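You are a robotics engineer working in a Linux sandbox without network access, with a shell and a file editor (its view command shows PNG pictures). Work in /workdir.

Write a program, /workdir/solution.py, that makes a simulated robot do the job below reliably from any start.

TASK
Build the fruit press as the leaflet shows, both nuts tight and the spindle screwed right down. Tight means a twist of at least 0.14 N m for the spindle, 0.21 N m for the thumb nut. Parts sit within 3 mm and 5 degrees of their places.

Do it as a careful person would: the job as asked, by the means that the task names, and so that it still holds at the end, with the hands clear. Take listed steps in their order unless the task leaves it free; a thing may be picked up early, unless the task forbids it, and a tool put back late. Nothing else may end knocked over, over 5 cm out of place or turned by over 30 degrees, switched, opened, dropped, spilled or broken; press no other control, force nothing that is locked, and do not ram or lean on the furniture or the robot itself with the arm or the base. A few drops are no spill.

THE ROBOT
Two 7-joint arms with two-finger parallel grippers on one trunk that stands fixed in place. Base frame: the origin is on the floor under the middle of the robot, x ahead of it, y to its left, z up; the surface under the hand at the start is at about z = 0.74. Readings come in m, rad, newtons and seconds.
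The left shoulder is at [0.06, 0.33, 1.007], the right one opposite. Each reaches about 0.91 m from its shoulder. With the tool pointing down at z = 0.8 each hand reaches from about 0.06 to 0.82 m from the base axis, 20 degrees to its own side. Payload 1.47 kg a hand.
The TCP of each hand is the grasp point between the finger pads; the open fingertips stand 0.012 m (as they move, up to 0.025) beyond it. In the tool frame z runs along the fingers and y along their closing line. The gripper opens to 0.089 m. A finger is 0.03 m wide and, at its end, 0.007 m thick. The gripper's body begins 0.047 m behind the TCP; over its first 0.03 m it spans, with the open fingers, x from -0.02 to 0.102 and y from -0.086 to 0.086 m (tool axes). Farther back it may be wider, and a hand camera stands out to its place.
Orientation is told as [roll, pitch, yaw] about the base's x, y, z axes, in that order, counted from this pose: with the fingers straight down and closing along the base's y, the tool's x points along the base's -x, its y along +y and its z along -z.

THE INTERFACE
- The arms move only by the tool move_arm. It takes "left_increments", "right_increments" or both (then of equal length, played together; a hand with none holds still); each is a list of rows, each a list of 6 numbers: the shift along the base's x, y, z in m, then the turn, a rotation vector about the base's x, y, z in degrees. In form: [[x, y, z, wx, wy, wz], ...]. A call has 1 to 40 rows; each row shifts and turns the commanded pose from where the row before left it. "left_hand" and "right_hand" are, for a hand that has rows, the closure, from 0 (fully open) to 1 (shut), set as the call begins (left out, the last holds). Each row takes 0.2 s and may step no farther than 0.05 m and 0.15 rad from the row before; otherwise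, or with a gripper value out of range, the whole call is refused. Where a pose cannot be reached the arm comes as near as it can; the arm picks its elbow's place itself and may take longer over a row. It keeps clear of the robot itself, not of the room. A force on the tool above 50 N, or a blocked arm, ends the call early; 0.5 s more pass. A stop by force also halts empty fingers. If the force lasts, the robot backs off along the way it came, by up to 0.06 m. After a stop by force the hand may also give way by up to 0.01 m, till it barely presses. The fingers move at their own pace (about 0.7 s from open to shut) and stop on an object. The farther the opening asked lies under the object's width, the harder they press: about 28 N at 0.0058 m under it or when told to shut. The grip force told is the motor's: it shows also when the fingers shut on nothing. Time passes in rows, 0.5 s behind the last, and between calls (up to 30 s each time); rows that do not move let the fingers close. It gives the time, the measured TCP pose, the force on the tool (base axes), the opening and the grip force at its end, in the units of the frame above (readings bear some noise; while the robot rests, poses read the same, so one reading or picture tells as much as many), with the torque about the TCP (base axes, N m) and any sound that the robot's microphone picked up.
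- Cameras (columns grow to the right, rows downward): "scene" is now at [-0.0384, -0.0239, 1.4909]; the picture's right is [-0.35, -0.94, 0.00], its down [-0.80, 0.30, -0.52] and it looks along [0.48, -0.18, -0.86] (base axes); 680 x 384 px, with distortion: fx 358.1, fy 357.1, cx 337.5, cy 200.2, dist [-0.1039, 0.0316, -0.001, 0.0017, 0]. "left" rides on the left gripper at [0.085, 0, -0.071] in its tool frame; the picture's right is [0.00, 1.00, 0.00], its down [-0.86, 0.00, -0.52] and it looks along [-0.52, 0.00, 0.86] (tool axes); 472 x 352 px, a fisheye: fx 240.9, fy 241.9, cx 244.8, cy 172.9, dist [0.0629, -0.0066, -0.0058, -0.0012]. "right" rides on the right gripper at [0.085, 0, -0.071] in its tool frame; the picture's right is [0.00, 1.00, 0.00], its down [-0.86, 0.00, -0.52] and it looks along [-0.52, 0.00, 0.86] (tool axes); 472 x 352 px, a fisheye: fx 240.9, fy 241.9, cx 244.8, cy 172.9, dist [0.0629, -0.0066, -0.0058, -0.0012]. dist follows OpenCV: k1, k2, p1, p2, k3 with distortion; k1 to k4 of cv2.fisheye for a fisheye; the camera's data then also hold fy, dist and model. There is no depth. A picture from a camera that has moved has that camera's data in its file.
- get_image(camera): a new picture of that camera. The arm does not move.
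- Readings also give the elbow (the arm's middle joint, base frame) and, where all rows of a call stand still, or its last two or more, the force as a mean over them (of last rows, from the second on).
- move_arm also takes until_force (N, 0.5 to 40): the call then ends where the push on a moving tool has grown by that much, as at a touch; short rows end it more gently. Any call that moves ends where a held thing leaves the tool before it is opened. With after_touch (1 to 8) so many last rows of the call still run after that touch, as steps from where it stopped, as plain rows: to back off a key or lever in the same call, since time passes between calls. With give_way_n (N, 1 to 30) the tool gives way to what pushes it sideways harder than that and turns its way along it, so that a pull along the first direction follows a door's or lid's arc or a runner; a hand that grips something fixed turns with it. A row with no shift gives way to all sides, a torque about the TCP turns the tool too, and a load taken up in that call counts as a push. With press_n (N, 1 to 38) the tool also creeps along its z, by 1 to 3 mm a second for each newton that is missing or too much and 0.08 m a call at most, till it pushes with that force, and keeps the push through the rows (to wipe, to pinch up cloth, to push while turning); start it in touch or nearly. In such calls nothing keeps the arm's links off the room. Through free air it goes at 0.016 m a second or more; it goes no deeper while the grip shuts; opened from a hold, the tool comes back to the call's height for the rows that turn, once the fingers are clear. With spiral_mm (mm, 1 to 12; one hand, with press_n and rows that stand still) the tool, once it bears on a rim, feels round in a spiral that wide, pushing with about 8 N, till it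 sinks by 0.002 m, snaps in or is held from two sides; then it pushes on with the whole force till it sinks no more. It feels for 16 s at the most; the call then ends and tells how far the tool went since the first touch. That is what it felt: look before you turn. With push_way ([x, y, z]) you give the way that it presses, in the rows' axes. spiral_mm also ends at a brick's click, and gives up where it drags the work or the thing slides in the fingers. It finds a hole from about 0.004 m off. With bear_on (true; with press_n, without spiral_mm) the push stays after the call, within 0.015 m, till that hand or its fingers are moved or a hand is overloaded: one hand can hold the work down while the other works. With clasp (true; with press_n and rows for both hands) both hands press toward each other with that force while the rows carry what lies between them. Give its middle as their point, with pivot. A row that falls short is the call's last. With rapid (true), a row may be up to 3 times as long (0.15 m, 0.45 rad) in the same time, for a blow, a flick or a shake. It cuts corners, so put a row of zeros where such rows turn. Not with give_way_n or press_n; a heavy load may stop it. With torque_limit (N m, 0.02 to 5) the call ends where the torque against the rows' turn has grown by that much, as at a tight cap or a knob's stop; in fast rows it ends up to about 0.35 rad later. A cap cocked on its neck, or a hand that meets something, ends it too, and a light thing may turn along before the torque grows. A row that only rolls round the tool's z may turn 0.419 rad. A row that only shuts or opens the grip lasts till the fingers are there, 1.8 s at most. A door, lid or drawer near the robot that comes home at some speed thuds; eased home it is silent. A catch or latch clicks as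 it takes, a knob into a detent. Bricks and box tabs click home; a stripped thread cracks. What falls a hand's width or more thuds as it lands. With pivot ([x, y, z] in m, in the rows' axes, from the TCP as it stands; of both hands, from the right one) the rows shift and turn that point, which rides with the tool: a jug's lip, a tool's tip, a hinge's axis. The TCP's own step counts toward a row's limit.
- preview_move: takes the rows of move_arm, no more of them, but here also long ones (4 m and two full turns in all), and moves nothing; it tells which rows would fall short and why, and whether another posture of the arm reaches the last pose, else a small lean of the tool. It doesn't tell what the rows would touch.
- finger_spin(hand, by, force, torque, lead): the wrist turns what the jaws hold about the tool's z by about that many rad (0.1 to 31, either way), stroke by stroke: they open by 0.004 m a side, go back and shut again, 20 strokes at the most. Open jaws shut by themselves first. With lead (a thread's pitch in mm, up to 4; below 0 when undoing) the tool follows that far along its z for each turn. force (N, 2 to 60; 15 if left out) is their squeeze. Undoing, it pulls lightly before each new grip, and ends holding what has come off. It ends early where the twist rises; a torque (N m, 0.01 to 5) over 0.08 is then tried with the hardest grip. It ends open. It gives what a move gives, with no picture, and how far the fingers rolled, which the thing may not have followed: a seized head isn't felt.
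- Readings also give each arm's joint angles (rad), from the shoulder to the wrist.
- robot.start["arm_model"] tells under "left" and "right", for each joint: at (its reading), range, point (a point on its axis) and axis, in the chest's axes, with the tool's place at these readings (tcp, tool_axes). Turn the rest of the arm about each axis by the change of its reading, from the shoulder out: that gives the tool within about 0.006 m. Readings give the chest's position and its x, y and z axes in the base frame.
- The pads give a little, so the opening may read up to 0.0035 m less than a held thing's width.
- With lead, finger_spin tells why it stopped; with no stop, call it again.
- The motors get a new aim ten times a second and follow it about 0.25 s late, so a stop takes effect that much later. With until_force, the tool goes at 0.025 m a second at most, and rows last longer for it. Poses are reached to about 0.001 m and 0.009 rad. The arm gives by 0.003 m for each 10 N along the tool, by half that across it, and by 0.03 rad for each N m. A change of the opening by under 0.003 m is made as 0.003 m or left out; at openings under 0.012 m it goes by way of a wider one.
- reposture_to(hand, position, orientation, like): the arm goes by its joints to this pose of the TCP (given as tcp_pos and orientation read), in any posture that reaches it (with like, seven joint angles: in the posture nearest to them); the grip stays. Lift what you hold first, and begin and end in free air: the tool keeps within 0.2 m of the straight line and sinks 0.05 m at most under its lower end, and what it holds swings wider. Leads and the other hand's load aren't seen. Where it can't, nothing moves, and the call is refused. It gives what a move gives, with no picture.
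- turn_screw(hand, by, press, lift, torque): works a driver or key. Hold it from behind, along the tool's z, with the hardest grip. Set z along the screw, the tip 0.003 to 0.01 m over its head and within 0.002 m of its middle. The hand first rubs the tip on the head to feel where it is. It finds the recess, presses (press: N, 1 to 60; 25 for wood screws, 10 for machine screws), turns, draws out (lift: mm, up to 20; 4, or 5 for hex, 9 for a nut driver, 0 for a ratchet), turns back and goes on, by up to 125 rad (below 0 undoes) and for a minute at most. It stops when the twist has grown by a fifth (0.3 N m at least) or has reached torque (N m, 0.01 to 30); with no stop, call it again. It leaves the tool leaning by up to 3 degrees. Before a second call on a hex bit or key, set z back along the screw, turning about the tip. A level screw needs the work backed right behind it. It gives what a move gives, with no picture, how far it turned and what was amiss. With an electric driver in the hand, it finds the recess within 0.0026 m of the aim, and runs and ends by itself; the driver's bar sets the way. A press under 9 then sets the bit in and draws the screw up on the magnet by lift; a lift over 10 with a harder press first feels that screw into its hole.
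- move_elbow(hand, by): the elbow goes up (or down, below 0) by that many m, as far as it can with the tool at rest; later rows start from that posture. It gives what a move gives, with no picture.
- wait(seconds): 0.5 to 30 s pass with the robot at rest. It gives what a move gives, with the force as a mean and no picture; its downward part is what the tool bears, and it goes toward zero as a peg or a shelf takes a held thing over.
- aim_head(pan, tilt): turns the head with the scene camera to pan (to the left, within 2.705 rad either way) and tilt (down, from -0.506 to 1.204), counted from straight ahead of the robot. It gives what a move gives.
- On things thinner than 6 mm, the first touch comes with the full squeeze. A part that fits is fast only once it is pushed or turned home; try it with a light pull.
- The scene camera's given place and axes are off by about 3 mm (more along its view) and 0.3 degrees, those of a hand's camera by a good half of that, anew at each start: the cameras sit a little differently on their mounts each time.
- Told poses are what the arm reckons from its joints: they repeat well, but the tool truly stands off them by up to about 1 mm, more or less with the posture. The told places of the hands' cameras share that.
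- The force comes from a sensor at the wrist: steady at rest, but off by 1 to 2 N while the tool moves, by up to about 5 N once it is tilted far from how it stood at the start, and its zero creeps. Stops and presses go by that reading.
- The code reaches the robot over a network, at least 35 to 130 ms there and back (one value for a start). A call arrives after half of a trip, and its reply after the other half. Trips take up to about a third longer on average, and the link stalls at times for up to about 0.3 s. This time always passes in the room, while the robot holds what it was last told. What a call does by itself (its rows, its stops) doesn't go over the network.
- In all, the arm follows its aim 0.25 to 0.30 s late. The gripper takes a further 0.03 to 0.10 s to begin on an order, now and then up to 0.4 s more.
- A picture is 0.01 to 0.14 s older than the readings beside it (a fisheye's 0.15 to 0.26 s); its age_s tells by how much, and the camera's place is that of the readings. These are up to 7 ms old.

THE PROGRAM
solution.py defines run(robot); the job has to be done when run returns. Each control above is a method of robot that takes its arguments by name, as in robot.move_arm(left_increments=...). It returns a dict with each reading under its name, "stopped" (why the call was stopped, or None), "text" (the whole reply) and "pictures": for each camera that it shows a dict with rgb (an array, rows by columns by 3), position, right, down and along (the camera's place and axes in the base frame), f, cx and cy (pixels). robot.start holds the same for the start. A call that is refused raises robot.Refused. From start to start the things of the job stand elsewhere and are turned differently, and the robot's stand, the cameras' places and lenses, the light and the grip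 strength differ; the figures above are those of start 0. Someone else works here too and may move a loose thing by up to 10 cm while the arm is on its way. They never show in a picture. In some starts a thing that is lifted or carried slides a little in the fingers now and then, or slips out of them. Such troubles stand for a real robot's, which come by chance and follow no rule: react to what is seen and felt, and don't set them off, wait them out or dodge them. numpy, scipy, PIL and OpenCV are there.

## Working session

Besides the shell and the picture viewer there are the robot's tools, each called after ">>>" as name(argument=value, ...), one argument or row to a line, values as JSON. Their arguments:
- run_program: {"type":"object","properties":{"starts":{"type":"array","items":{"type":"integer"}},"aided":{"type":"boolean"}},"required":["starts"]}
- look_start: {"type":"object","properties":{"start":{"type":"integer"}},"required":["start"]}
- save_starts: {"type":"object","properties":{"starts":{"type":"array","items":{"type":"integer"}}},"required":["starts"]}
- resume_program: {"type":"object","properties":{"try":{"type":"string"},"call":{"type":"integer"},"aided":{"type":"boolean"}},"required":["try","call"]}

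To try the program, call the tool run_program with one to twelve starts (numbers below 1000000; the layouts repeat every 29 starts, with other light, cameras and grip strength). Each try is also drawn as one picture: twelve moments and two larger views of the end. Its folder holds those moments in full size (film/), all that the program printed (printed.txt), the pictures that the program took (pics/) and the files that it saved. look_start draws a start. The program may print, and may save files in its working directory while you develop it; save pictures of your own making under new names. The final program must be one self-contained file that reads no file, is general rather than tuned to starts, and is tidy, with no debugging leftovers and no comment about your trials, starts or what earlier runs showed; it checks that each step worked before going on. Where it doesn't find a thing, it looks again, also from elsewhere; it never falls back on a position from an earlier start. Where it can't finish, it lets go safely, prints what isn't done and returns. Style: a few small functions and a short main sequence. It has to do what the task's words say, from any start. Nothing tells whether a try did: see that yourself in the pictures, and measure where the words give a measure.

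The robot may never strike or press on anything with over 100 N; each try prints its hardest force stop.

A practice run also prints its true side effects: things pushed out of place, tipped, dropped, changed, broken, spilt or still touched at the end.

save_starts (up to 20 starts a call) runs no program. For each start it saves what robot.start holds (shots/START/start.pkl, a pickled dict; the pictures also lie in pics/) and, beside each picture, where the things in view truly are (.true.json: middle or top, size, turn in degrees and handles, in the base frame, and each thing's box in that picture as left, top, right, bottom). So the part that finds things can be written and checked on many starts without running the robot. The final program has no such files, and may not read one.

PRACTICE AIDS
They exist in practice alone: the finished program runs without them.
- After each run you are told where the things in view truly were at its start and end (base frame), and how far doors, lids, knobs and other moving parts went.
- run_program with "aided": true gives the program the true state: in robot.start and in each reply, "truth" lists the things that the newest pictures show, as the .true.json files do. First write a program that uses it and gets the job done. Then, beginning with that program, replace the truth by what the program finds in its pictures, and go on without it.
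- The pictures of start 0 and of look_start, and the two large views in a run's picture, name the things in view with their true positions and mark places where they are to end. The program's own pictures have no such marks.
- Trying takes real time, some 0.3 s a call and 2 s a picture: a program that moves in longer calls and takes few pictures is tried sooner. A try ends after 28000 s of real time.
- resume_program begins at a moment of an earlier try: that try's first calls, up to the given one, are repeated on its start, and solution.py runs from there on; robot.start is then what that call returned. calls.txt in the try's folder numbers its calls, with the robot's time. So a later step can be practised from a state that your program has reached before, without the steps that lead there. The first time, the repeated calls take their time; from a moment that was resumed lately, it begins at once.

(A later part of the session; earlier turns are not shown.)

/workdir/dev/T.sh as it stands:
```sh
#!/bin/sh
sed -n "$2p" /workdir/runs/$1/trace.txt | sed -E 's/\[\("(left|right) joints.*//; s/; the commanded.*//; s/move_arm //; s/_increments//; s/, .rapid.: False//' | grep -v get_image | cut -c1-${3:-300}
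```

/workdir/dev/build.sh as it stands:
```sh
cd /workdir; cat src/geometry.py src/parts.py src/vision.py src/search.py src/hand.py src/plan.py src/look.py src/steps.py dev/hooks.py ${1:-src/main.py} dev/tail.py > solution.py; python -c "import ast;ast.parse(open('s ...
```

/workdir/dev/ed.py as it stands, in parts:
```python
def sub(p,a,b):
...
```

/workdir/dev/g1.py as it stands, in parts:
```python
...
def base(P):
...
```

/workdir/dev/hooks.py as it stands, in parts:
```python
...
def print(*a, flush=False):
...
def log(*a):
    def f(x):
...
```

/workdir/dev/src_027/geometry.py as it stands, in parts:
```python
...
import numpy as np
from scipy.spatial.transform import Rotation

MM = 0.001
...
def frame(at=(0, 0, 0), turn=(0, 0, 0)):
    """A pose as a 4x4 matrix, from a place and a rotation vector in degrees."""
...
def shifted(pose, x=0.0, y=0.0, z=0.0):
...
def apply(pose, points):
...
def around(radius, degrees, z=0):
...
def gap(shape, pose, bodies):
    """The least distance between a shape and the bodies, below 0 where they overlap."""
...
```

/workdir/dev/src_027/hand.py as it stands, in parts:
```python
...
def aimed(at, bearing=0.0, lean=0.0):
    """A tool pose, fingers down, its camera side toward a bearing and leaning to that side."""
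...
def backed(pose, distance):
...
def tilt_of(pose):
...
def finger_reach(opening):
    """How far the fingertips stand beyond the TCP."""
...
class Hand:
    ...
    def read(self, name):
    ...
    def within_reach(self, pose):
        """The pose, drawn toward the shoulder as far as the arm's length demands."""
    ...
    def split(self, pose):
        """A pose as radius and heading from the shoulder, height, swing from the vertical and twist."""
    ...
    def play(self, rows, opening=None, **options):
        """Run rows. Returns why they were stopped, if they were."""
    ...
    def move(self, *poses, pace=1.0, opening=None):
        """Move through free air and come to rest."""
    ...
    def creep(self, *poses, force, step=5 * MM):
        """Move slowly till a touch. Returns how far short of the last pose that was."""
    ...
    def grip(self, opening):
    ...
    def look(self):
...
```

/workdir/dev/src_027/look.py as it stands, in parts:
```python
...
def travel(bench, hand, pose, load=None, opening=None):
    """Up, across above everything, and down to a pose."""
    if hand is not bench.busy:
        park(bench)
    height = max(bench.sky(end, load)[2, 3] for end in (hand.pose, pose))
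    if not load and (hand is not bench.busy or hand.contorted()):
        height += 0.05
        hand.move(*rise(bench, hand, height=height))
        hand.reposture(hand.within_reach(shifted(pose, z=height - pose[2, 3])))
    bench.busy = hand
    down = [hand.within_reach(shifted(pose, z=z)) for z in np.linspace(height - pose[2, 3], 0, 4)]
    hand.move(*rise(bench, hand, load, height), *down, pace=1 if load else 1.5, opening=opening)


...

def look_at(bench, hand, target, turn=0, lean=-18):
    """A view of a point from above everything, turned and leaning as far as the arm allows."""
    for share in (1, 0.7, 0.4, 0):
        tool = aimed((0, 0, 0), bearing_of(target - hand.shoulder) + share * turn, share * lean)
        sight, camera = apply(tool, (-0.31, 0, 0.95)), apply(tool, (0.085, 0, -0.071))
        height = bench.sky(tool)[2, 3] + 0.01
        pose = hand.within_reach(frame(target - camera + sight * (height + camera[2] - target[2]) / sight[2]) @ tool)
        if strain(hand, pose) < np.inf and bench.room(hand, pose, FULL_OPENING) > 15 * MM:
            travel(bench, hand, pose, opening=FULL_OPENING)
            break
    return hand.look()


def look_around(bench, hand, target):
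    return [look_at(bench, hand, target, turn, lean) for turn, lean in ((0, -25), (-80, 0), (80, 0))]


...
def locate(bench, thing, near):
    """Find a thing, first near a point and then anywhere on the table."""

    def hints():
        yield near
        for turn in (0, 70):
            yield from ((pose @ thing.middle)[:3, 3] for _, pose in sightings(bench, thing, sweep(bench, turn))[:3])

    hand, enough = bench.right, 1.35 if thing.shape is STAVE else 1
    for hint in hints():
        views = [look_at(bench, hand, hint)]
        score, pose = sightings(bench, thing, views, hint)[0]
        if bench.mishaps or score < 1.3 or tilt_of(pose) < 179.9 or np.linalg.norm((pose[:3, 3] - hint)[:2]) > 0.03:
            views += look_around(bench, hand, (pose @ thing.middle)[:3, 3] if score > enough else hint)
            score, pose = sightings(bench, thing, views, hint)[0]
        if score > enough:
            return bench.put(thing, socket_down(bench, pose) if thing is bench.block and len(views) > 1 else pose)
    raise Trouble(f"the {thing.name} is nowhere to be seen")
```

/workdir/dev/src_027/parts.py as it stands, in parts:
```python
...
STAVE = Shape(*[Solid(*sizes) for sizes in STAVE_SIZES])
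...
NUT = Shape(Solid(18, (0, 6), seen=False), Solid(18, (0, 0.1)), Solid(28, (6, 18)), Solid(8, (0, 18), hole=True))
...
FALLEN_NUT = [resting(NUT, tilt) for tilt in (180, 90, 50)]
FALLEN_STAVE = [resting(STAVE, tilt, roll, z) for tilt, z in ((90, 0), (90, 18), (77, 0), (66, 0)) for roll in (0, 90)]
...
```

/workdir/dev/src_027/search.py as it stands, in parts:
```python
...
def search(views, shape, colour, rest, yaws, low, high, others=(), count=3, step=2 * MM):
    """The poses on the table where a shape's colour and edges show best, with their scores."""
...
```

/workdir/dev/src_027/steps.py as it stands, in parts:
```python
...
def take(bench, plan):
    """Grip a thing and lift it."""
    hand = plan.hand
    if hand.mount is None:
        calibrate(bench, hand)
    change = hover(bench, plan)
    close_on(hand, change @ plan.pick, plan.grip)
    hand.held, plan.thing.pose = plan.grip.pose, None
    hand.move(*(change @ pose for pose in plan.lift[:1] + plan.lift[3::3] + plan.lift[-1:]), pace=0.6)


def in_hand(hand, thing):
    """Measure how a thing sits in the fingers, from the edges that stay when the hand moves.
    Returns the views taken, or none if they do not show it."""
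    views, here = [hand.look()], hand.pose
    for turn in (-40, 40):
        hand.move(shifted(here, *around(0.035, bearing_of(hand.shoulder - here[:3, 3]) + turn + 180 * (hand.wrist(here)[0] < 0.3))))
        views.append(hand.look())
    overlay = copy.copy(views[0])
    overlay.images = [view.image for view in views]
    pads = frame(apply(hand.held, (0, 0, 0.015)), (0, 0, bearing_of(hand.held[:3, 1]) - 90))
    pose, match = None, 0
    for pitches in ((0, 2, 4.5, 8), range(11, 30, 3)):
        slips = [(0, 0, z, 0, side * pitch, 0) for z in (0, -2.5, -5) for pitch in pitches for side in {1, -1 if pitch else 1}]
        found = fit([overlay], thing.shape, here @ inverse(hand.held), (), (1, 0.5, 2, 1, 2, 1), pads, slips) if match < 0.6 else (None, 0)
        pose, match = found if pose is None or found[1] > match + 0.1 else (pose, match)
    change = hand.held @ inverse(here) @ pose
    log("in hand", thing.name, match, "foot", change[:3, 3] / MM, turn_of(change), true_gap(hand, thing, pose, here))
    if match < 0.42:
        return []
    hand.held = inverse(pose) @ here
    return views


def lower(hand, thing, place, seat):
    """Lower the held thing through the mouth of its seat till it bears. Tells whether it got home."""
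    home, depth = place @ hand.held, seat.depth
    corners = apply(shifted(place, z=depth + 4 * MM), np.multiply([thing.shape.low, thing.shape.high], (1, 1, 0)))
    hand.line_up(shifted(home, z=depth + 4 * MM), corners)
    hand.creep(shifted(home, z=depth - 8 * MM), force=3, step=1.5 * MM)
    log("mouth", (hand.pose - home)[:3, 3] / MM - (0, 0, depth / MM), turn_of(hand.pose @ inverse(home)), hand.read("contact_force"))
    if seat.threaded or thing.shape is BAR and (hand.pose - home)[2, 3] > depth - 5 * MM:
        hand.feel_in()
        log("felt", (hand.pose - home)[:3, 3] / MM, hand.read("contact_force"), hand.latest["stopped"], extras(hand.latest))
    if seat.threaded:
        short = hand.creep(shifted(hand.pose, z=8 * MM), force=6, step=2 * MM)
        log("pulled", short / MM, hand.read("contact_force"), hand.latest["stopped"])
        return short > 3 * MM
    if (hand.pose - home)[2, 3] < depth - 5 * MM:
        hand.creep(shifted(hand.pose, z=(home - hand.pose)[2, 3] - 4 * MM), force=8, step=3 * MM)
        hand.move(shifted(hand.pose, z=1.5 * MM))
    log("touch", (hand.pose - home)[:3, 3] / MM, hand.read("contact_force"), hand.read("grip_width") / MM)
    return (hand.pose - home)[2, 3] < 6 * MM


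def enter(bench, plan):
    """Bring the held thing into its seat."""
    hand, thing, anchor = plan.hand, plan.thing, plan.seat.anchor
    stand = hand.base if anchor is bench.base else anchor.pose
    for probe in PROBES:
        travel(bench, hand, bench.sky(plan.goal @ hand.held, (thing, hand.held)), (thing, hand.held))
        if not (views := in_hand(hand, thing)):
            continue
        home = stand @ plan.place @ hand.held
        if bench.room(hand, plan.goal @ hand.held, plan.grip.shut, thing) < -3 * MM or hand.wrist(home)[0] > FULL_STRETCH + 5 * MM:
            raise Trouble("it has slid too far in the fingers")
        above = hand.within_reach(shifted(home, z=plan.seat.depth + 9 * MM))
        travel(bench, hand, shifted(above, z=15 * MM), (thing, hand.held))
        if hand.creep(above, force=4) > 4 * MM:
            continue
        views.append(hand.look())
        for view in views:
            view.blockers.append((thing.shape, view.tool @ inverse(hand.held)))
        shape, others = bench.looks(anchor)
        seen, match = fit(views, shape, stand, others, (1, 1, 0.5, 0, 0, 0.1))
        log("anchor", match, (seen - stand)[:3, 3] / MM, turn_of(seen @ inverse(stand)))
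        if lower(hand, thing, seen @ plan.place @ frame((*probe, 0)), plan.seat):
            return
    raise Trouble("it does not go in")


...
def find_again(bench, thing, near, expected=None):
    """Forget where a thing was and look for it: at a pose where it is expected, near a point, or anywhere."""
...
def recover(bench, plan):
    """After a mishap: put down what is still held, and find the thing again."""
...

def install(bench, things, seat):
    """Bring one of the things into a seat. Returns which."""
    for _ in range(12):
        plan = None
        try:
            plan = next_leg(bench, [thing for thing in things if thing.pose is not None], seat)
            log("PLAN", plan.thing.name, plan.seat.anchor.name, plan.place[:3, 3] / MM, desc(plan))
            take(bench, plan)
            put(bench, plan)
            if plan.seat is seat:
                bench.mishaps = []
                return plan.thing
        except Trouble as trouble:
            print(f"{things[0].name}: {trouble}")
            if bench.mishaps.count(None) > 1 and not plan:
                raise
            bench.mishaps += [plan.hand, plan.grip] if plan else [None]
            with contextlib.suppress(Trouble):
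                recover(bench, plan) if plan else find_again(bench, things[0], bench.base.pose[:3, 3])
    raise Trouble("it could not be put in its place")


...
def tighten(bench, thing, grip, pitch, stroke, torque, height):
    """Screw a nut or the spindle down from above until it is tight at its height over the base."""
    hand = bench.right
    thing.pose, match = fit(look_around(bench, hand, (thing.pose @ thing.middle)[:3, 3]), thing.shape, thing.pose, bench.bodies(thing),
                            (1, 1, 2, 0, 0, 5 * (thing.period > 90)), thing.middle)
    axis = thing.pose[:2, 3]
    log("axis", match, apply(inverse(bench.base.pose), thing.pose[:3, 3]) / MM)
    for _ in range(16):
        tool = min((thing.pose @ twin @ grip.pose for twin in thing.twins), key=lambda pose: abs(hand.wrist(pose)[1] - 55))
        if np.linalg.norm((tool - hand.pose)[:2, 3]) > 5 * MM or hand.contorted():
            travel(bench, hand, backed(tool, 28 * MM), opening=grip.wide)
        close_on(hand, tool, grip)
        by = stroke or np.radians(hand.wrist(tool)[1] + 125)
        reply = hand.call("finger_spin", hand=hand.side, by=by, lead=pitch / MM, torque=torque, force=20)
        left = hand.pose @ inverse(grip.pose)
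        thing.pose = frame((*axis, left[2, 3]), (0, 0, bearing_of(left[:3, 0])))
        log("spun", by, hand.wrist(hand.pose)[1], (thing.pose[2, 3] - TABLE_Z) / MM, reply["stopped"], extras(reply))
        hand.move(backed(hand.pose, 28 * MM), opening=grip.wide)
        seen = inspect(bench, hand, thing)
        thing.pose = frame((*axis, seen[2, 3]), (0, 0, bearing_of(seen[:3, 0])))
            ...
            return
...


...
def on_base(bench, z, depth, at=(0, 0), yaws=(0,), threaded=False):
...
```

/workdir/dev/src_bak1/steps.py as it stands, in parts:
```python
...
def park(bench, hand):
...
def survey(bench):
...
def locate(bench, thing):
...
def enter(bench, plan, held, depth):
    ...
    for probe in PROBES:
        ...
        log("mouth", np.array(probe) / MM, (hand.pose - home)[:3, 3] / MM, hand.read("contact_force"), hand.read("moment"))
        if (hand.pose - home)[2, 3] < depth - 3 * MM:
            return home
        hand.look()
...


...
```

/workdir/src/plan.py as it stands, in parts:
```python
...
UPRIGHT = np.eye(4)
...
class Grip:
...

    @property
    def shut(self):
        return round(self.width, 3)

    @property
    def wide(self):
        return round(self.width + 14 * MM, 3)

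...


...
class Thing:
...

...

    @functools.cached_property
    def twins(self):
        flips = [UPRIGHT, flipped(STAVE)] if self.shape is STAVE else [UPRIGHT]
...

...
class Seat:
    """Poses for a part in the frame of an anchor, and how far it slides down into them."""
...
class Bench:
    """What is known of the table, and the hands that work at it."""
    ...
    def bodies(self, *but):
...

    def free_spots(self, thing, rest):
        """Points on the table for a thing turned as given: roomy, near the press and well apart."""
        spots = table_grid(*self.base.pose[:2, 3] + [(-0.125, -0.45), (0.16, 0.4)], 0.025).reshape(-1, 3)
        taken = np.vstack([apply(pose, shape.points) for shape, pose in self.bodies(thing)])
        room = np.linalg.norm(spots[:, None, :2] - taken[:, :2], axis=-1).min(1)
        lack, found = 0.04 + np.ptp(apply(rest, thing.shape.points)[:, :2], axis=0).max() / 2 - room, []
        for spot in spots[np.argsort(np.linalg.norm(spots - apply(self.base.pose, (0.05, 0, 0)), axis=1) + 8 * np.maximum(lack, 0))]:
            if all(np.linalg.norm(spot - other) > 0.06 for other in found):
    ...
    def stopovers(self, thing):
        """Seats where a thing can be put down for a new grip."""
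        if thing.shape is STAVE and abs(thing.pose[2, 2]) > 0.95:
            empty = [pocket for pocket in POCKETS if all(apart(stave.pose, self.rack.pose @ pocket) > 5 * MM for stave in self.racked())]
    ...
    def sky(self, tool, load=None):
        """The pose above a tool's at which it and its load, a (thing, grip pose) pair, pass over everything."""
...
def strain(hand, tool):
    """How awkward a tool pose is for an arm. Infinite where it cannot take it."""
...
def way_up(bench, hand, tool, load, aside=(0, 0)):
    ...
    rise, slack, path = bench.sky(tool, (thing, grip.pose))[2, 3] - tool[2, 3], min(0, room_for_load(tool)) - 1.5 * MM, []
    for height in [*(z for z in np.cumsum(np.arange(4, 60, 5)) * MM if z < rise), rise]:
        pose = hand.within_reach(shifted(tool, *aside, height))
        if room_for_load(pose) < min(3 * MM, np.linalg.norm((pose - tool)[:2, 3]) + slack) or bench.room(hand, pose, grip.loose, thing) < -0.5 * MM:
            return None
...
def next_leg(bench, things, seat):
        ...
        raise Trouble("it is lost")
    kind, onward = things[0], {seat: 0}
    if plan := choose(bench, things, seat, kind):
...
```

```bash
cd /workdir; cat dev/mont.py | head -20; sed -n '/PLAN stave base \[-47.63 -27.5/,/PLAN stave table/p' runs/027_start8/log.txt | sed -E 's/ +/ /g' | cut -c1-150 | head -20; sh dev/T.sh 027_start8 391,398 230; sed -n '/PLAN red hoop/,/SAVED red/p' runs/027_start11/log.txt | sed -E 's/ +/ /g' | cut -c1-170
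```

```text
import sys,pickle,cv2,numpy as np
def mont(ims,cols,out='dev/a.png'):
    h=max(i.shape[0] for i in ims); w=max(i.shape[1] for i in ims)
    ims=[cv2.copyMakeBorder(i,0,h-i.shape[0],0,w-i.shape[1],0) for i in ims]
    ims+= [ims[0]*0]*(-len(ims)%cols)
    cv2.imwrite('/workdir/'+out,np.vstack([np.hstack(ims[j:j+cols]) for j in range(0,len(ims),cols)]))
def load(run,n): return pickle.load(open(f'/workdir/runs/{run}/{n}.pkl','rb'))['pic']
if __name__=='__main__':
    run,cols,scale=sys.argv[1],int(sys.argv[2]),float(sys.argv[3])
    ims=[]
    for n in sys.argv[4:]:
        im=np.clip(load(run,n)['rgb'][:,:,::-1]*1.3,0,255).astype(np.uint8)
        im=cv2.resize(im,None,fx=scale,fy=scale,interpolation=cv2.INTER_CUBIC)
        cv2.putText(im,n,(5,20),0,0.6,(0,255,255),1); ims.append(im)
    mont(ims,cols)
 376 584s PLAN stave base [-47.63 -27.5 34. ] l x4 z99 lean0 c1.7 tw-84/-7 st0.53
 378 588s hover rack 0.61 [0.53 0.04 0. ] [0. 0. 0.3]
 384 596s gripped 0.96 11.90 [-0.3 0.2 -0.4]
 391 604s in hand stave 0.87 foot [-1.19 0.26 -1.19] [ 0.61 -0.12 0.68] TRUE [-0.7 0.97 1.17] tilt 1/0.7
 399 614s in hand stave 0.18 foot [-0.07 2.9 2.86] [ 0.36 0.15 -0.97] TRUE [ 5.32 -0.36 47.75] tilt 44/0.2
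 405 619s in hand stave 0.16 foot [0.33 1.47 2.89] [-0.24 -0.06 -1.02] TRUE [ 5.36 -0.51 47.39] tilt 44/0.1
 411 624s in hand stave 0.26 foot [-2.36 6.39 4.6 ] [ 2.31 1.07 -1.61] TRUE [ 6.33 -0.94 45.95] tilt 44/2.7
 417 629s in hand stave 0.18 foot [0.32 1.73 2.95] [-0.07 -0.08 -0.96] TRUE [ 4.81 -0.65 47.73] tilt 44/0.1
 423 635s in hand stave 0.28 foot [-3.04 5.07 5.31] [ 1.71 1.29 -1.53] TRUE [ 5.64 -0.92 46.09] tilt 44/2.2
stave: it does not go in
 427 653s set down [ 0.27 -0.39 -3.89] [-0.1 -0.1 -0.6]
 435 666s found stave 1.02+0.78 [454.48 1. 753.79] t82 1.21+0.78 [454.24 2.23 747.27] t90
 441 695s found stave 1.23+0.72 [453.99 2.02 746.87] t90 0.97+0.73 [454.01 2. 746.83] t90
 441 695s PLAN stave base [-47.63 -27.5 34. ] r x3 z98 lean-15 c2.5 tw47/-82 st0.61
 443 720s hover rack 0.64 [-3.64 -1.9 0. ] [ 0. 0. -0.59]
 449 728s gripped 0.38 11.90 [-0.5 0. -0.3]
 456 739s in hand stave 0.81 foot [ 2.77 -2.44 -3.63] [-0.57 -0.65 -0.05] TRUE [0.59 2.27 3.35] tilt 1/1.0
 459 744s anchor 0.61 [ 0.04 0.3 -0. ] [ 0. 0. -0.19]
 464 751s mouth [-0.26 -0.44 -7.16] [ 0.09 0.13 -0.13] [ 0.2 -1.4 -0.1]
 466 754s touch [-0.86 -0.24 -3.16] [ 0. 0.4 -0.1] 11.90
392 607.1 {'left': 8} -> [0.4706, -0.2113, 0.9562] O[0.021, 0.032, 2.096] F[1.9, -12.5, 15.9] M[-0.28, 0.2, 0.17] w0.0119 q[0.908, 0.796, 0.012, 0.923, 0.016, 1.395, -0.133]  
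393 608.7 {'left': 7, 'until_force': 4} -> [0.47, -0.2107, 0.9428] O[0.023, 0.024, 2.094] F[-0.3, -0.1, -0.7] M[0.0, -0.02, 0.0] w0.0119 q[0.906, 0.798, 0.016, 0.955, 0.016, 1.367, -0.134] stopped in row 5 (left hand): the force o
394 611.3 {'left': 10} -> [0.4356, -0.1594, 1.0952] O[0.014, -0.002, 2.082] F[0.0, 0.1, -0.7] M[-0.03, 0.02, 0.0] w0.0119 q[0.897, 0.63, 0.026, 0.785, -0.002, 1.73, -0.141]  
396 612.5 {'left': 2} -> [0.4368, -0.1245, 1.0952] O[0.014, 0.0, 2.082] F[-0.2, 0.1, -0.6] M[-0.01, -0.01, 0.0] w0.0119 q[0.857, 0.463, 0.023, 1.052, 0.003, 1.63, -0.18]  
398 613.6 {'left': 2} -> [0.4014, -0.1523, 1.0955] O[0.015, -0.002, 2.082] F[-0.1, 0.0, -0.8] M[0.0, 0.01, -0.01] w0.0119 q[0.92, 0.464, 0.045, 1.049, -0.005, 1.632, -0.099]  
 464 692s PLAN red hoop base [ 0. 0. 126.] r x-28 z9 lean0 c0.0 tw41/1 st0.38
 466 697s hover red hoop 0.63 [-0.48 0.31 0. ] [ 0. 0. -0.87]
 469 701s gripped 0.50 17.90 [-1.3 -0.8 0. ]
 476 709s in hand red hoop 0.37 foot [-0.15 -0.59 -4.45] [-1.91 4.87 1.48] TRUE [ 0.57 0.65 -3.54] tilt 3/5.0
 482 715s in hand red hoop 0.37 foot [-0.22 -0.11 -4. ] [-1.52 5.01 1.33] TRUE [ 0.41 0.65 -4.52] tilt 3/5.1
 488 721s in hand red hoop 0.36 foot [ 0.46 -0.55 -5.01] [-1.6 3.62 0.84] TRUE [-0.37 1.67 -3.75] tilt 3/4.1
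 494 726s in hand red hoop 0.34 foot [ 0.56 -0.25 -4.69] [-1.47 3.92 0.72] TRUE [-0.31 0.68 -3.8 ] tilt 3/4.3
 500 732s in hand red hoop 0.35 foot [-0.1 -0.29 -3.9 ] [-1.62 5.03 1.4 ] TRUE [ 0.53 0.24 -3.92] tilt 3/5.2
 506 738s in hand red hoop 0.35 foot [ 0.58 -0.52 -5.15] [-1.6 3.38 1.05] TRUE [-0.43 0.66 -3.14] tilt 3/3.6
red hoop: it does not go in
 510 755s set down [0.12 0.74 6.5 ] [-0.7 -0.7 -1.8]
 514 760s found red hoop 1.30+0.75 [ 570.49 -545.35 750. ] t0 0.38+0.21 [ 582.88 -556.82 750. ] t0
 520 770s found red hoop 1.26+0.72 [ 570.22 -545.44 750. ] t0 0.41+0.21 [ 580.65 -558.81 750. ] t0
 520 770s PLAN red hoop base [ 0. 0. 126.] r x-28 z9 lean0 c0.0 tw16/16 st0.49
 522 775s hover red hoop 0.64 [-0.63 -0.06 0. ] [0. 0. 0.93]
 525 779s gripped 0.29 18.30 [-1.2 -0.7 0.2]
 532 788s in hand red hoop 0.62 foot [ 0.29 0.49 -1.84] [ 0.04 -0.15 -0.95] TRUE [ 0.86 -0.24 1.72] tilt 0/0.2
 535 792s anchor 0.70 [ 0.08 0.17 -0.29] [0. 0. 0.1]
 540 799s mouth [ 0.2 -0.31 -8.96] [ 0.19 0.09 -0.13] [-0.8 -0.7 -2.2]
 542 802s touch [0.8 0.19 0.14] [-1.7 -1.5 2.4] 18.30
 545 805s sits red hoop 0.69 [ 1.12 0.63 -0.69] [-0.34 0.19 -0.36]
 545 805s SAVED red_hoop
```

View /workdir/dev/a.png

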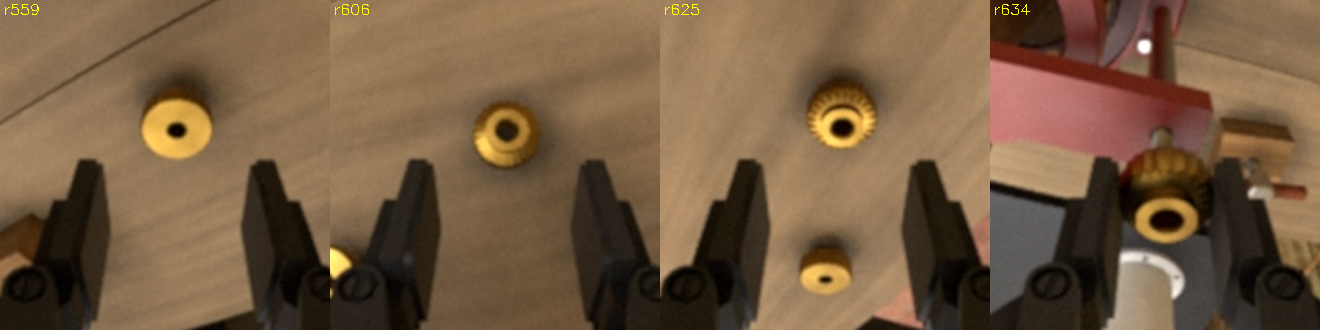

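```bash
cd /workdir; grep -E "^(385|386|388|390|392|393) " runs/027_start8/trace.txt | cut -c1-420; grep -nE "^ *39[1-3]" runs/027_start8/calls.txt | cut -c1-900; python dev/fits.py 027_start8 3 420 r387 r391 r395
```

```text
385 598.9 move_arm {'left_increments': 13, 'rapid': False} -> [0.6157, 0.1321, 1.0925] O[0.0, 0.002, 1.333] F[-0.1, -0.2, -0.7] M[0.03, 0.01, 0.0] w0.0119 q[0.339, 0.45, 0.005, 1.08, -0.002, 1.613, -1.466]  [("left joints allow a turn about the tool's z of", [1.571, -4.712])]
386 601.9 move_arm {'left_increments': 12, 'rapid': False} -> [0.4359, -0.1618, 1.094] O[-0.002, -0.005, 2.091] F[0.1, 0.2, -0.7] M[-0.02, 0.02, -0.01] w0.0119 q[0.902, 0.649, 0.037, 0.759, -0.024, 1.74, -0.124]  [("left joints allow a turn about the tool's z of", [2.967, -3.316])]
388 603.1 move_arm {'left_increments': 2, 'rapid': False} -> [0.4377, -0.1267, 1.0936] O[-0.002, -0.004, 2.091] F[-0.1, 0.1, -0.7] M[-0.01, 0.01, 0.01] w0.0119 q[0.859, 0.473, 0.035, 1.042, -0.017, 1.63, -0.162]  [("left joints allow a turn about the tool's z of", [2.967, -3.316])]
390 604.4 move_arm {'left_increments': 2, 'rapid': False} -> [0.4015, -0.1549, 1.0939] O[-0.002, -0.005, 2.091] F[0.0, 0.2, -0.7] M[-0.02, 0.02, 0.01] w0.0119 q[0.922, 0.476, 0.058, 1.033, -0.028, 1.635, -0.08]  [("left joints allow a turn about the tool's z of", [3.142, -3.316])]
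392 607.1 move_arm {'left_increments': 8, 'rapid': False} -> [0.4706, -0.2113, 0.9562] O[0.021, 0.032, 2.096] F[1.9, -12.5, 15.9] M[-0.28, 0.2, 0.17] w0.0119 q[0.908, 0.796, 0.012, 0.923, 0.016, 1.395, -0.133]  [("left joints allow a turn about the tool's z of", [3.142, -3.316])]
393 608.7 move_arm {'left_increments': 7, 'until_force': 4} -> [0.47, -0.2107, 0.9428] O[0.023, 0.024, 2.094] F[-0.3, -0.1, -0.7] M[0.0, -0.02, 0.0] w0.0119 q[0.906, 0.798, 0.016, 0.955, 0.016, 1.367, -0.134] stopped in row 5 (left hand): the force on the tool changed by as much as was asked; the commanded pose now lies on the row's line, as far along as the tool got [("left joints allow a turn about the tool's z of"
391:391 604.5 s get_image
392:392 607.1 s move_arm
393:393 608.7 s move_arm
```

View /workdir/dev/a.png

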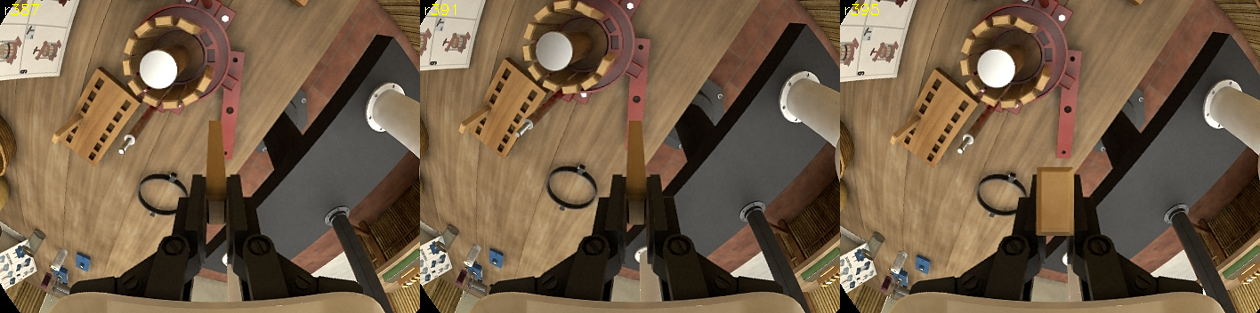

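```bash
cd /workdir; python - <<'EOF'
import re,glob,collections,numpy as np
S=collections.defaultdict(list);H=collections.defaultdict(list);I=collections.defaultdict(list);T=collections.defaultdict(list)
for d in glob.glob('runs/02[467]*'):
    try: L=open(d+'/log.txt').read().split('\n')
    except: continue
    for a,b in zip(L,L[1:]):
        m=re.search(r'found ([a-z ]+) (\d\.\d\d)\+(\d\.\d\d)',a)
        if m and 'PLAN' in b and m[1] in b: S[m[1]].append(min(1,float(m[2]))+float(m[3]))
        for key,D in (('hover',H),('in hand',I),('sits',T)):
            m=re.search(r's '+key+r' ([a-z ]+) (\d\.\d\d)',a)
            if m: D[m[1]].append(float(m[2]))
for n,D in (('found',S),('hover',H),('inhand',I),('sits',T)):
    print(n)
    for k,v in D.items(): print('  ',k,len(v),np.round(np.sort(v)[:5],2),np.round(np.percentile(v,[10,50]),2))
EOF
```

```text
found
   plate 37 [1.43 1.46 1.46 1.46 1.46] [1.46 1.51]
   block 38 [1.44 1.59 1.89 1.89 1.89] [1.89 1.94]
   stave 24 [1.14 1.42 1.56 1.6  1.61] [1.57 1.67]
   black hoop 27 [1.53 1.53 1.55 1.6  1.6 ] [1.58 1.66]
   red hoop 25 [1.68 1.68 1.69 1.7  1.7 ] [1.69 1.73]
   crossbar 23 [1.62 1.67 1.68 1.71 1.71] [1.69 1.78]
   thumb nut 52 [1.68 1.69 1.77 1.77 1.77] [1.79 1.91]
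   spindle 31 [1.29 1.32 1.33 1.37 1.37] [1.37 1.46]
hover
   plate 39 [0.51 0.52 0.52 0.53 0.53] [0.53 0.6 ]
   block 43 [0.58 0.59 0.59 0.6  0.61] [0.62 0.83]
   rack 417 [0.41 0.44 0.46 0.47 0.48] [0.55 0.63]
   stave 19 [0.5  0.6  0.63 0.65 0.67] [0.62 0.71]
   black hoop 27 [0.63 0.65 0.65 0.66 0.66] [0.66 0.7 ]
   red hoop 25 [0.5  0.52 0.52 0.53 0.55] [0.52 0.61]
   crossbar 23 [0.58 0.61 0.61 0.61 0.61] [0.61 0.72]
   thumb nut 55 [0.   0.   0.36 0.55 0.58] [0.66 0.83]
   spindle 41 [0.36 0.56 0.57 0.6  0.6 ] [0.6  0.68]
inhand
   plate 44 [0.54 0.56 0.61 0.63 0.64] [0.64 0.72]
   block 70 [0.68 0.69 0.69 0.69 0.69] [0.71 0.81]
   stave 434 [0.16 0.18 0.18 0.22 0.23] [0.68 0.79]
   black hoop 24 [0.59 0.6  0.61 0.61 0.64] [0.61 0.69]
   red hoop 29 [0.34 0.35 0.35 0.36 0.37] [0.36 0.6 ]
   crossbar 23 [0.73 0.78 0.79 0.79 0.81] [0.79 0.87]
   thumb nut 51 [0.44 0.49 0.59 0.62 0.65] [0.7  0.83]
   spindle 45 [0.28 0.28 0.28 0.28 0.29] [0.29 0.65]
sits
   plate 36 [0.59 0.66 0.67 0.69 0.7 ] [0.7  0.79]
   block 34 [0.61 0.62 0.68 0.7  0.74] [0.71 0.78]
   stave 387 [0.   0.   0.   0.45 0.45] [0.62 0.76]
   black hoop 23 [0.66 0.68 0.69 0.7  0.7 ] [0.69 0.72]
   red hoop 23 [0.61 0.66 0.66 0.66 0.68] [0.66 0.71]
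   crossbar 23 [0.76 0.78 0.79 0.79 0.8 ] [0.79 0.83]
   thumb nut 155 [0.28 0.33 0.33 0.38 0.38] [0.61 0.8 ]
   spindle 201 [0.59 0.59 0.63 0.65 0.65] [0.71 0.76]
```

```bash
cd /workdir; python dev/slip.py '027*' | cut -c1-170 | head -40
```

```text
027_start1 21 
027_start11 21 283#9 sta99 slide z-6 r2 m0.77; 392#13 sta99 slide z-3 r1 m0.83; 420#14 sta99 slide z-4 r1 m0.78; 476#16 hoo9 slide z-4 r5 m0.37; 482#16 hoo9 slide z-4 r5 
027_start12 22 179#6 sta87 slide z-9 r0 m0.85; 207#7 sta99 slide z-4 r0 m0.85; 359#13 sta99 OUT +1 calls dz91 dxy1; 407#15 sta99 slide z-5 r0 m0.82; 437#16 hoo2 slide z-8
027_start22 14 45#1 pla17 slide z-4 r1 m0.68; 104#3 sta99 OUT +1 calls dz94 dxy5; 124#4 sta99 slide z-3 r1 m0.82; 143#5 sta98 OUT +2 calls dz223 dxy227; 274#9 sta99 slide
027_start24 20 112#3 sta99 slide z-3 r1 m0.77; 135#4 sta99 slide z-3 r1 m0.58; 189#6 sta87 slide z-4 r1 m0.84; 395#13 sta99 slide z-3 r0 m0.80
027_start25 26 47#1 pla17 slide z-3 r0 m0.67; 131#4 sta99 OUT +2 calls dz224 dxy176; 241#8 sta99 slide z-7 r1 m0.85; 292#10 sta99 slide z-4 r1 m0.68; 320#11 sta99 slide z
027_start26 25 38#1 pla17 OUT +1 calls dz212 dxy0; 59#2 pla17 slide z-3 r5 m0.54; 297#10 sta99 slide z-3 r1 m0.75; 446#16 hoo2 OUT +1 calls dz85 dxy1; 611#22 nut4 OUT +1 
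027_start27 21 57#1 pla17 slide z-6 r1 m0.76; 142#4 sta99 slide z-3 r1 m0.81; 197#6 sta87 slide z-6 r1 m0.78; 281#9 sta99 slide z-3 r1 m0.77; 307#10 sta99 slide z-3 r0 m0
027_start28 26 47#1 pla17 slide z-3 r1 m0.69; 69#2 blo100 OUT +2 calls dz229 dxy129; 228#8 sta99 slide z-4 r1 m0.80; 276#10 sta99 slide z-3 r1 m0.71; 304#11 sta99 slide z
027_start6 24 44#1 pla17 slide z-3 r1 m0.76; 148#5 sta87 slide z-3 r0 m0.87; 170#6 sta87 slide z-3 r0 m0.86; 218#8 sta99 OUT +1 calls dz79 dxy1; 291#11 sta99 slide z-4 r1
027_start8 22 130#4 sta99 slide z-3 r1 m0.82; 215#7 sta99 slide z-3 r1 m0.84; 399#13 sta99 slide z3 r1 m0.18; 405#13 sta99 slide z3 r1 m0.16; 411#13 sta99 slide z5 r2 m0.
027_start9 20 47#1 pla17 slide z-9 r1 m0.81; 217#7 sta99 slide z-3 r0 m0.81; 343#12 sta99 slide z-3 r1 m0.82; 397#14 sta99 slide z-6 r1 m0.77; 625#20 spi11 slide z-3 r2 m
```

```bash
cd /workdir; python - <<'EOF'
import sys; sys.path.insert(0,'dev')
from ed import *
# close views
sub('src/look.py','''def look_at(bench, hand, target, turn=0, lean=-18):
    """A view of a point from above everything, turned and leaning as far as the arm allows."""
    for share in (1, 0.7, 0.4, 0):''','''def look_at(bench, hand, target, turn=0, lean=-18, close=False):
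    """A view of a point from above everything or from close by, turned and leaning as far as the arm allows."""
    for low, share in itertools.product((close, False), (1, 0.7, 0.4, 0)):''')
sub('src/look.py',"height = bench.sky(tool)[2, 3] + 0.01","height = target[2] + 0.09 if low else bench.sky(tool)[2, 3] + 0.01")
sub('src/look.py','''def look_around(bench, hand, target):
    return [look_at(bench, hand, target, turn, lean) for''','''def look_around(bench, hand, target, close=False):
    return [look_at(bench, hand, target, turn, lean, close) for''')
sub('src/look.py',"1.35 if thing.shape is STAVE else 1\n","1.35 if thing.shape in (STAVE, NUT) else 1\n")
sub('src/look.py','''            views += look_around(bench, hand, (pose @ thing.middle)[:3, 3] if score > enough else hint)
''','''            hint = (pose @ thing.middle)[:3, 3] if score > enough else hint
            views += look_around(bench, hand, hint, close=thing.shape is NUT and score > enough)
''')
sub('src/look.py',"np.linspace(height - pose[2, 3], 0, 4)]","np.linspace(height - pose[2, 3], 0, 9 if load else 4)]")
# way up with a margin for the lag
sub('src/plan.py','''    for height in [*(z for z in np.cumsum(np.arange(4, 60, 5)) * MM if z < rise), rise]:
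        pose = hand.within_reach(shifted(tool, *aside, height))
''','''    for height in [*(z for z in np.r_[4, 13, 27, 46, 70:300:20] * MM if z < rise), rise]:
        pose = shifted(hand.within_reach(shifted(tool, *aside, 1.15 * height)), z=-0.15 * height)
''')
sub('src/plan.py','''        if thing.shape is STAVE and abs(thing.pose[2, 2]) > 0.95:''','''        if thing.shape is STAVE and abs(thing.pose[2, 2]) > 0.95:''')
sub('src/plan.py',"kind, onward = things[0], {seat: 0}","kind, onward = min(things, key=lambda thing: thing.fallen), {seat: 0}")
sub('src/plan.py',"if thing.shape is STAVE and abs(thing.pose[2, 2]) > 0.95:","if thing.shape is STAVE and not thing.fallen:")
sub('src/plan.py','''    @functools.cached_property
    def twins(self):''','''    @property
    def fallen(self):
        return self.pose is None or abs(self.pose[2, 2]) < 0.95

    @functools.cached_property
    def twins(self):''')
sub('src/plan.py','''        taken = np.vstack([apply(pose, shape.points) for shape, pose in self.bodies(thing)])
        room = np.linalg.norm(spots[:, None, :2] - taken[:, :2], axis=-1).min(1)
        lack, found = 0.04 + np.ptp(apply(rest, thing.shape.points)[:, :2], axis=0).max() / 2 - room, []
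''','''        lack, found = 0.04 + np.ptp(apply(rest, thing.shape.points)[:, :2], axis=0).max() / 2 - self.clearance(spots, thing), []
''')
sub('src/plan.py','''    def free_spots(self, thing, rest):''','''    def clearance(self, points, *but):
        """How far each point is, seen from above, from all things but the named ones."""
        return KDTree(np.vstack([apply(pose, shape.points)[:, :2] for shape, pose in self.bodies(*but)])).query(points[:, :2])[0]

    def free_spots(self, thing, rest):''')
sub('src/geometry.py',"from scipy.spatial.transform","from scipy.spatial import KDTree\nfrom scipy.spatial.transform")
# stave caught by the finger
sub('src/steps.py','''def lower(hand, thing, place, seat):
    """Lower the held thing through the mouth of its seat till it bears. Tells whether it got home."""
    home, depth = place @ hand.held, seat.depth
''','''def lower(plan, place):
    """Lower the held thing through the mouth of its seat till it bears. Tells whether it may be let go."""
    hand, thing, seat = plan.hand, plan.thing, plan.seat
    home, depth = place @ hand.held, seat.depth
''')
sub('src/steps.py','''        hand.move(shifted(hand.pose, z=1.5 * MM))
    log("touch", (hand.pose - home)[:3, 3] / MM, hand.read("contact_force"), hand.read("grip_width") / MM)
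    return (hand.pose - home)[2, 3] < 6 * MM
''','''    log("touch", (hand.pose - home)[:3, 3] / MM, hand.read("contact_force"), hand.read("grip_width") / MM, (hand.pose - place @ plan.grip.pose)[2, 3] / MM)
    slides_home = thing.shape is STAVE and (hand.pose - place @ plan.grip.pose)[2, 3] < depth - 3.5 * MM
    arrived = (hand.pose - home)[2, 3] < 4.5 * MM
    hand.move(shifted(hand.pose, z=1.5 * MM))
    return arrived or slides_home
''')
sub('src/steps.py','''    if (hand.pose - home)[2, 3] < depth - 5 * MM:
        hand.creep(''','''    if (hand.pose - home)[2, 3] < depth - 3 * MM:
        hand.creep(''')
sub('src/steps.py',"lower(hand, thing, seen @ plan.place @ frame((*probe, 0)), plan.seat)","lower(plan, seen @ plan.place @ frame((*probe, 0)))")
sub('src/steps.py',"for z in (0, -2.5, -5) for pitch","for z in (0, -2.5, -5, -8) for pitch")
# drag
sub('src/steps.py','''def install(bench, things, seat):''','''def drag(bench, thing):
    """Draw a thing that lies too close to others for a grip into the open, with the fingertips."""
    start, others = thing.pose, bench.bodies(thing)
    top = apply(start, thing.shape.middle) * (1, 1, 0) + (0, 0, apply(start, thing.shape.points)[:, 2].max() - 2 * MM)
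    least = min(gap(thing.shape, start, others), 0) - 2 * MM
    ways = [np.array(around(0.06, angle)) for angle in range(0, 360, 20)]
    ways = [way for way in ways if all(gap(thing.shape, shifted(start, *way * share), others) > least for share in (0.1, 0.3, 0.6, 1))]
    ways.sort(key=lambda way: np.linalg.norm((top + way)[:2] - (0.45, -0.15)) - 5 * bench.clearance(apply(start, thing.shape.points) + way, thing).mean())
    tools = [(hand, backed(aimed(top, bearing, lean), finger_reach(0))) for hand in bench.hands for bearing in range(0, 360, 30) for lean in (-20, 0, 20)]
    tools.sort(key=lambda choice: strain(*choice))
    for way, (hand, tool) in itertools.product(ways, tools):
        path = [shifted(tool, *way * share, ) for share in (0, 0.5, 1)]
        if all(strain(hand, pose) < np.inf and bench.room(hand, pose, 0, thing) > 3 * MM for pose in [shifted(tool, z=0.04), *path]):
            travel(bench, hand, shifted(tool, z=0.03), opening=0)
            short = hand.creep(shifted(tool, z=-0.02), force=3)
            hand.play([[*way / 12, 0, 0, 0]] * 12, press_n=7, push_way=[0, 0, -1])
            log("dragged", hand.side, way / MM, short / MM, hand.read("contact_force"), hand.latest["stopped"])
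            hand.move(shifted(hand.pose, z=0.04))
            return


def install(bench, things, seat):''')
sub('src/steps.py','''            if bench.mishaps.count(None) > 1 and not plan:
                raise
            bench.mishaps += [plan.hand, plan.grip] if plan else [None]
            with contextlib.suppress(Trouble):
                recover(bench, plan) if plan else find_again(bench, things[0], bench.base.pose[:3, 3])
''','''            if bench.mishaps.count(None) > 4 and not plan:
                raise
            bench.mishaps += [plan.hand, plan.grip] if plan else [None]
            with contextlib.suppress(Trouble):
                recover(bench, plan) if plan else free(bench, things)
''')
sub('src/steps.py','''def install(bench, things, seat):''','''def free(bench, things):
    """Where no way is found: make room round one of the things, another each time, and find it again."""
    stuck = [thing for thing in things if thing.fallen or thing.shape is NUT] or things
    thing = stuck[bench.mishaps.count(None) % len(stuck)]
    if thing.pose is not None and (thing.fallen or thing.shape is NUT):
        drag(bench, thing)
    find_again(bench, thing, bench.base.pose[:3, 3])


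def install(bench, things, seat):''')
sub('src/steps.py',"for _ in range(12):\n        plan = None","for _ in range(16):\n        plan = None")
EOF
sh dev/build.sh; cat dev/m_drop.py | head -40; cd /tmp; export OMP_NUM_THREADS=1; (python -u /workdir/dev/off.py none 024_start{14,17} 026_start{22,3,8} > a.txt 2>&1 & python -u /workdir/dev/off.py none 026_start{24,25,21} 024_start{18,13,10} > b.txt 2>&1; wait); cut -c1-250 a.txt b.txt
```

```text
def drop(bench, things, seat, rng, tag):
    plan = choose(bench, things, seat) or detour(bench, things, seat)
    if plan is None: return log('no plan', things[0].name)
    hand, thing = plan.hand, plan.thing
    log("PLAN", thing.name, plan.seat.anchor.name, plan.place[:3, 3] / MM, desc(plan))
    if hand.mount is None: calibrate(bench, hand)
    change = hover(bench, plan)
    close_on(hand, change @ plan.pick, plan.grip)
    old = thing.pose
    thing.pose = None
    share = rng.uniform(0.2, 1.35)
    top = change @ plan.lift[-1]
    dz = (top - hand.pose)[2, 3] * min(1, share)
    way = (plan.goal - old)[:3, 3] * (1, 1, 0); way /= np.linalg.norm(way)
    hand.move(*[change @ p for p in plan.lift if (p - plan.pick)[2, 3] <= dz + 1e-3][-1:], pace=0.6)
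    tilt = rng.normal(size=2) * rng.choice([1, 4]) * (dz > 0.05)
    hand.move(shifted(hand.pose, *(way * max(0, share - 1) * 0.25)) @ frame(turn=(*tilt, 0)), pace=0.6)
    near = hand.pose[:3, 3] * (1, 1, 0) + (0, 0, TABLE_Z)
    hand.grip(plan.grip.loose + 0.002)
    hand.call('wait', seconds=1.0)
    views = look_around(bench, bench.right, near + (0, 0, 0.03)) + [look_at(bench, bench.right, near)]
    save(bench, f'drop{tag}', views=[v.n for v in views], near=near, old=old, index=bench.things.index(thing), dz=dz, tilt=tilt, share=share)
    T = {tuple(t['centre']): t for v in views for t in pickle.load(open(f'v/{v.n}.pkl', 'rb'))['truth'] if thing.name.split()[-1] in t['name']}
    known = [(t.pose @ t.middle)[:3, 3] for t in bench.things if t.pose is not None and t.name == thing.name] + DEV.setdefault('lost', [])
    new = [t for c, t in T.items() if all(np.linalg.norm(np.array(c) - k) > 0.008 for k in known)]
    log('DROPPED', thing.name, 'dz %.0f share %.2f tilt %.1f' % (dz * 1000, share, np.hypot(*tilt)), [(t['name'], t['centre'], t['yaw'], t.get('tilt')) for t in new])
    for t in new:
        if thing.shape is STAVE and t.get('tilt', 0) < 2 and thing.pose is None:
            thing.pose = frame(t['centre'], (0, 0, t['yaw'])) @ inverse(thing.middle)
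        elif thing.shape is STAVE: DEV['lost'].append(np.array(t['centre']))
    return thing


def run(robot):
    bench = Bench(robot)
    rng = np.random.default_rng(int(abs(robot.start['right_tcp_pos'][0]) * 1e6) + int(robot.start['pictures']['scene']['rgb'].sum()))
    survey(bench)
    save(bench, "survey")
    locate(bench, bench.rack, bench.rack.pose[:3, 3])
024_start14
   stave 0 l x3 z86 lean-15 c0.9 tw-75/9 st0.60 w12 ->table [ 0.52 -0.27] 11.4s || r x0 z87 lean0 c2.0 tw38/-14 st0.39 w22 0.8s
   stave 60 l x3 z86 lean-15 c0.9 tw-76/-40 st0.53 w12 ->table [ 0.52 -0.27] 2.4s || r x0 z99 lean0 c1.7 tw83/-49 st0.40 w12 0.8s
   stave 330 l x4 z87 lean0 c0.7 tw112/-58 st0.63 w12 ->rack [0.68 0.04] 4.6s || r x-5 z92 lean-15 c1.6 tw71/52 st0.63 w12 0.8s
   stave 300 l x-4 z87 lean0 c0.7 tw-66/34 st0.57 w12 ->table [0.52 0.03] 2.9s || r x0 z99 lean0 c1.7 tw-38/20 st0.51 w12 0.4s
   stave 240 l x0 z87 lean-15 c2.1 tw32/-61 st0.62 w22 ->table [0.52 0.03] 2.3s || r x0 z99 lean0 c1.7 tw-38/-41 st0.51 w12 0.9s
024_start17
   stave 0 l x0 z87 lean0 c0.7 tw-54/-15 st0.62 w12 ->table [0.62 0.01] 9.7s || r x0 z87 lean0 c2.0 tw14/-15 st0.58 w22 0.7s
   stave 60 l x-1 z86 lean-15 c0.9 tw-56/-16 st0.60 w12 ->table [0.62 0.01] 5.2s || r x0 z99 lean0 c1.7 tw-76/-49 st0.58 w12 0.9s
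   stave 330 l x-4 z87 lean0 c0.7 tw-48/-15 st0.58 w12 ->table [0.62 0.01] 6.7s || r x-4 z99 lean0 c1.7 tw-76/48 st0.58 w12 1.1s
   stave 300 l x-4 z87 lean0 c0.7 tw-46/-15 st0.60 w12 ->table [0.62 0.01] 4.4s || r x0 z99 lean0 c1.7 tw-76/19 st0.58 w12 0.4s
   stave 210 l x-1 z86 lean-15 c0.9 tw-52/-48 st0.64 w12 ->rack [0.69 0.03] 0.7s || l x3 z98 lean-15 c2.5 tw-47/-15 st0.58 w12 0.2s
   stave 240 r x-0 z80 lean-35 c5.6 tw-9/59 st0.57 w22 ->table [ 0.72 -0.32] 2.0s || r x0 z99 lean0 c1.7 tw-46/-42 st0.59 w12 0.8s
026_start22
   stave 300 l x-4 z87 lean0 c0.7 tw-87/-70 st0.60 w12 ->rack [0.61 0.02] 1.6s || r x0 z99 lean0 c1.7 tw48/23 st0.58 w12 0.5s
   stave 240 l x-4 z87 lean0 c0.7 tw-81/-70 st0.61 w12 ->rack [0.61 0.02] 1.5s || r x0 z99 lean0 c1.7 tw48/-37 st0.58 w12 0.7s
   spindle  r x33 z58 lean0 c8.2 tw1/-35 st0.52 w14 ->table [ 0.65 -0.41] 8.9s || r x-0 z11 lean-64 c3.0 tw47/13 st0.60 w14 1.4s
026_start3
   stave 300 r x-1 z86 lean-15 c0.9 tw33/38 st0.60 w12 ->rack [0.55 0.08] 1.2s || r x0 z99 lean0 c1.7 tw35/17 st0.58 w12 0.4s
   stave 240 l x4 z87 lean0 c0.7 tw-83/-75 st0.55 w12 ->rack [0.55 0.05] 1.5s || r x0 z99 lean0 c1.7 tw37/-44 st0.55 w12 0.8s
026_start8
   stave 240 l x0 z87 lean0 c0.7 tw-80/-69 st0.60 w12 ->rack [ 0.57 -0.03] 1.7s || r x0 z99 lean0 c1.7 tw45/-45 st0.53 w12 1.0s
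026_start24
026_start25
026_start21
024_start18
   stave 240 l x4 z87 lean0 c0.7 tw-76/-67 st0.55 w12 ->rack [0.56 0.05] 1.5s || r x0 z99 lean0 c1.7 tw45/-44 st0.56 w12 0.9s
024_start13
024_start10
```

```bash
cd /workdir; sed -i 's/plan.lift\[3::3\]/plan.lift[3::2]/' src/steps.py; cat > dev/m_rec.py <<'EOF'

def attempt(tag, f):
    log('=====', tag)
    try: f()
    except Trouble as t: print('FAILED', tag, t)

def to_table(bench, thing, rest, k=0):
    stops = [Seat(bench.table, [frame(spot, (0, 0, yaw)) @ rest for yaw in range(0, 360, 45)], 0) for spot in bench.free_spots(thing, rest)]
    install(bench, [thing], stops[k])

def refind(bench, thing):
    bench.mishaps = [None]
    was = (thing.pose @ thing.middle)[:3, 3]
    find_again(bench, thing, was)
    log('moved', ((thing.pose @ thing.middle)[:3, 3] - was) / MM, 'tilt', 180 - tilt_of(thing.pose))
    bench.mishaps = []

def run(robot):
    bench = Bench(robot)
    survey(bench)
    nut = bench.nuts[0]
    attempt('nut over', lambda: (locate(bench, nut, nut.pose[:3, 3]), to_table(bench, nut, FALLEN_NUT[0], 1), refind(bench, nut)))
    attempt('nut drag', lambda: (drag(bench, nut), refind(bench, nut)))
    attempt('nut back', lambda: (to_table(bench, nut, UPRIGHT, 1), refind(bench, nut)))
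    locate(bench, bench.rack, bench.rack.pose[:3, 3])
    for k, angle in ((0, 180), (1, 90)):
        stave = bench.staves[(2, 9)[k]]
        attempt('lay', lambda: (to_table(bench, stave, FALLEN_STAVE[k]), refind(bench, stave)))
        attempt('drag', lambda: (drag(bench, stave), refind(bench, stave)))
        attempt('stand', lambda: install(bench, [stave], on_base(bench, 34, 16, around(55, angle)[:2], [angle + 90])))
    if bench.spindle.fallen:
        attempt('spindle drag', lambda: (locate(bench, bench.spindle, bench.spindle.pose[:3, 3]), drag(bench, bench.spindle), refind(bench, bench.spindle)))
    park(bench)
EOF
sh dev/build.sh dev/m_rec.py
```

```text
(no output)
```

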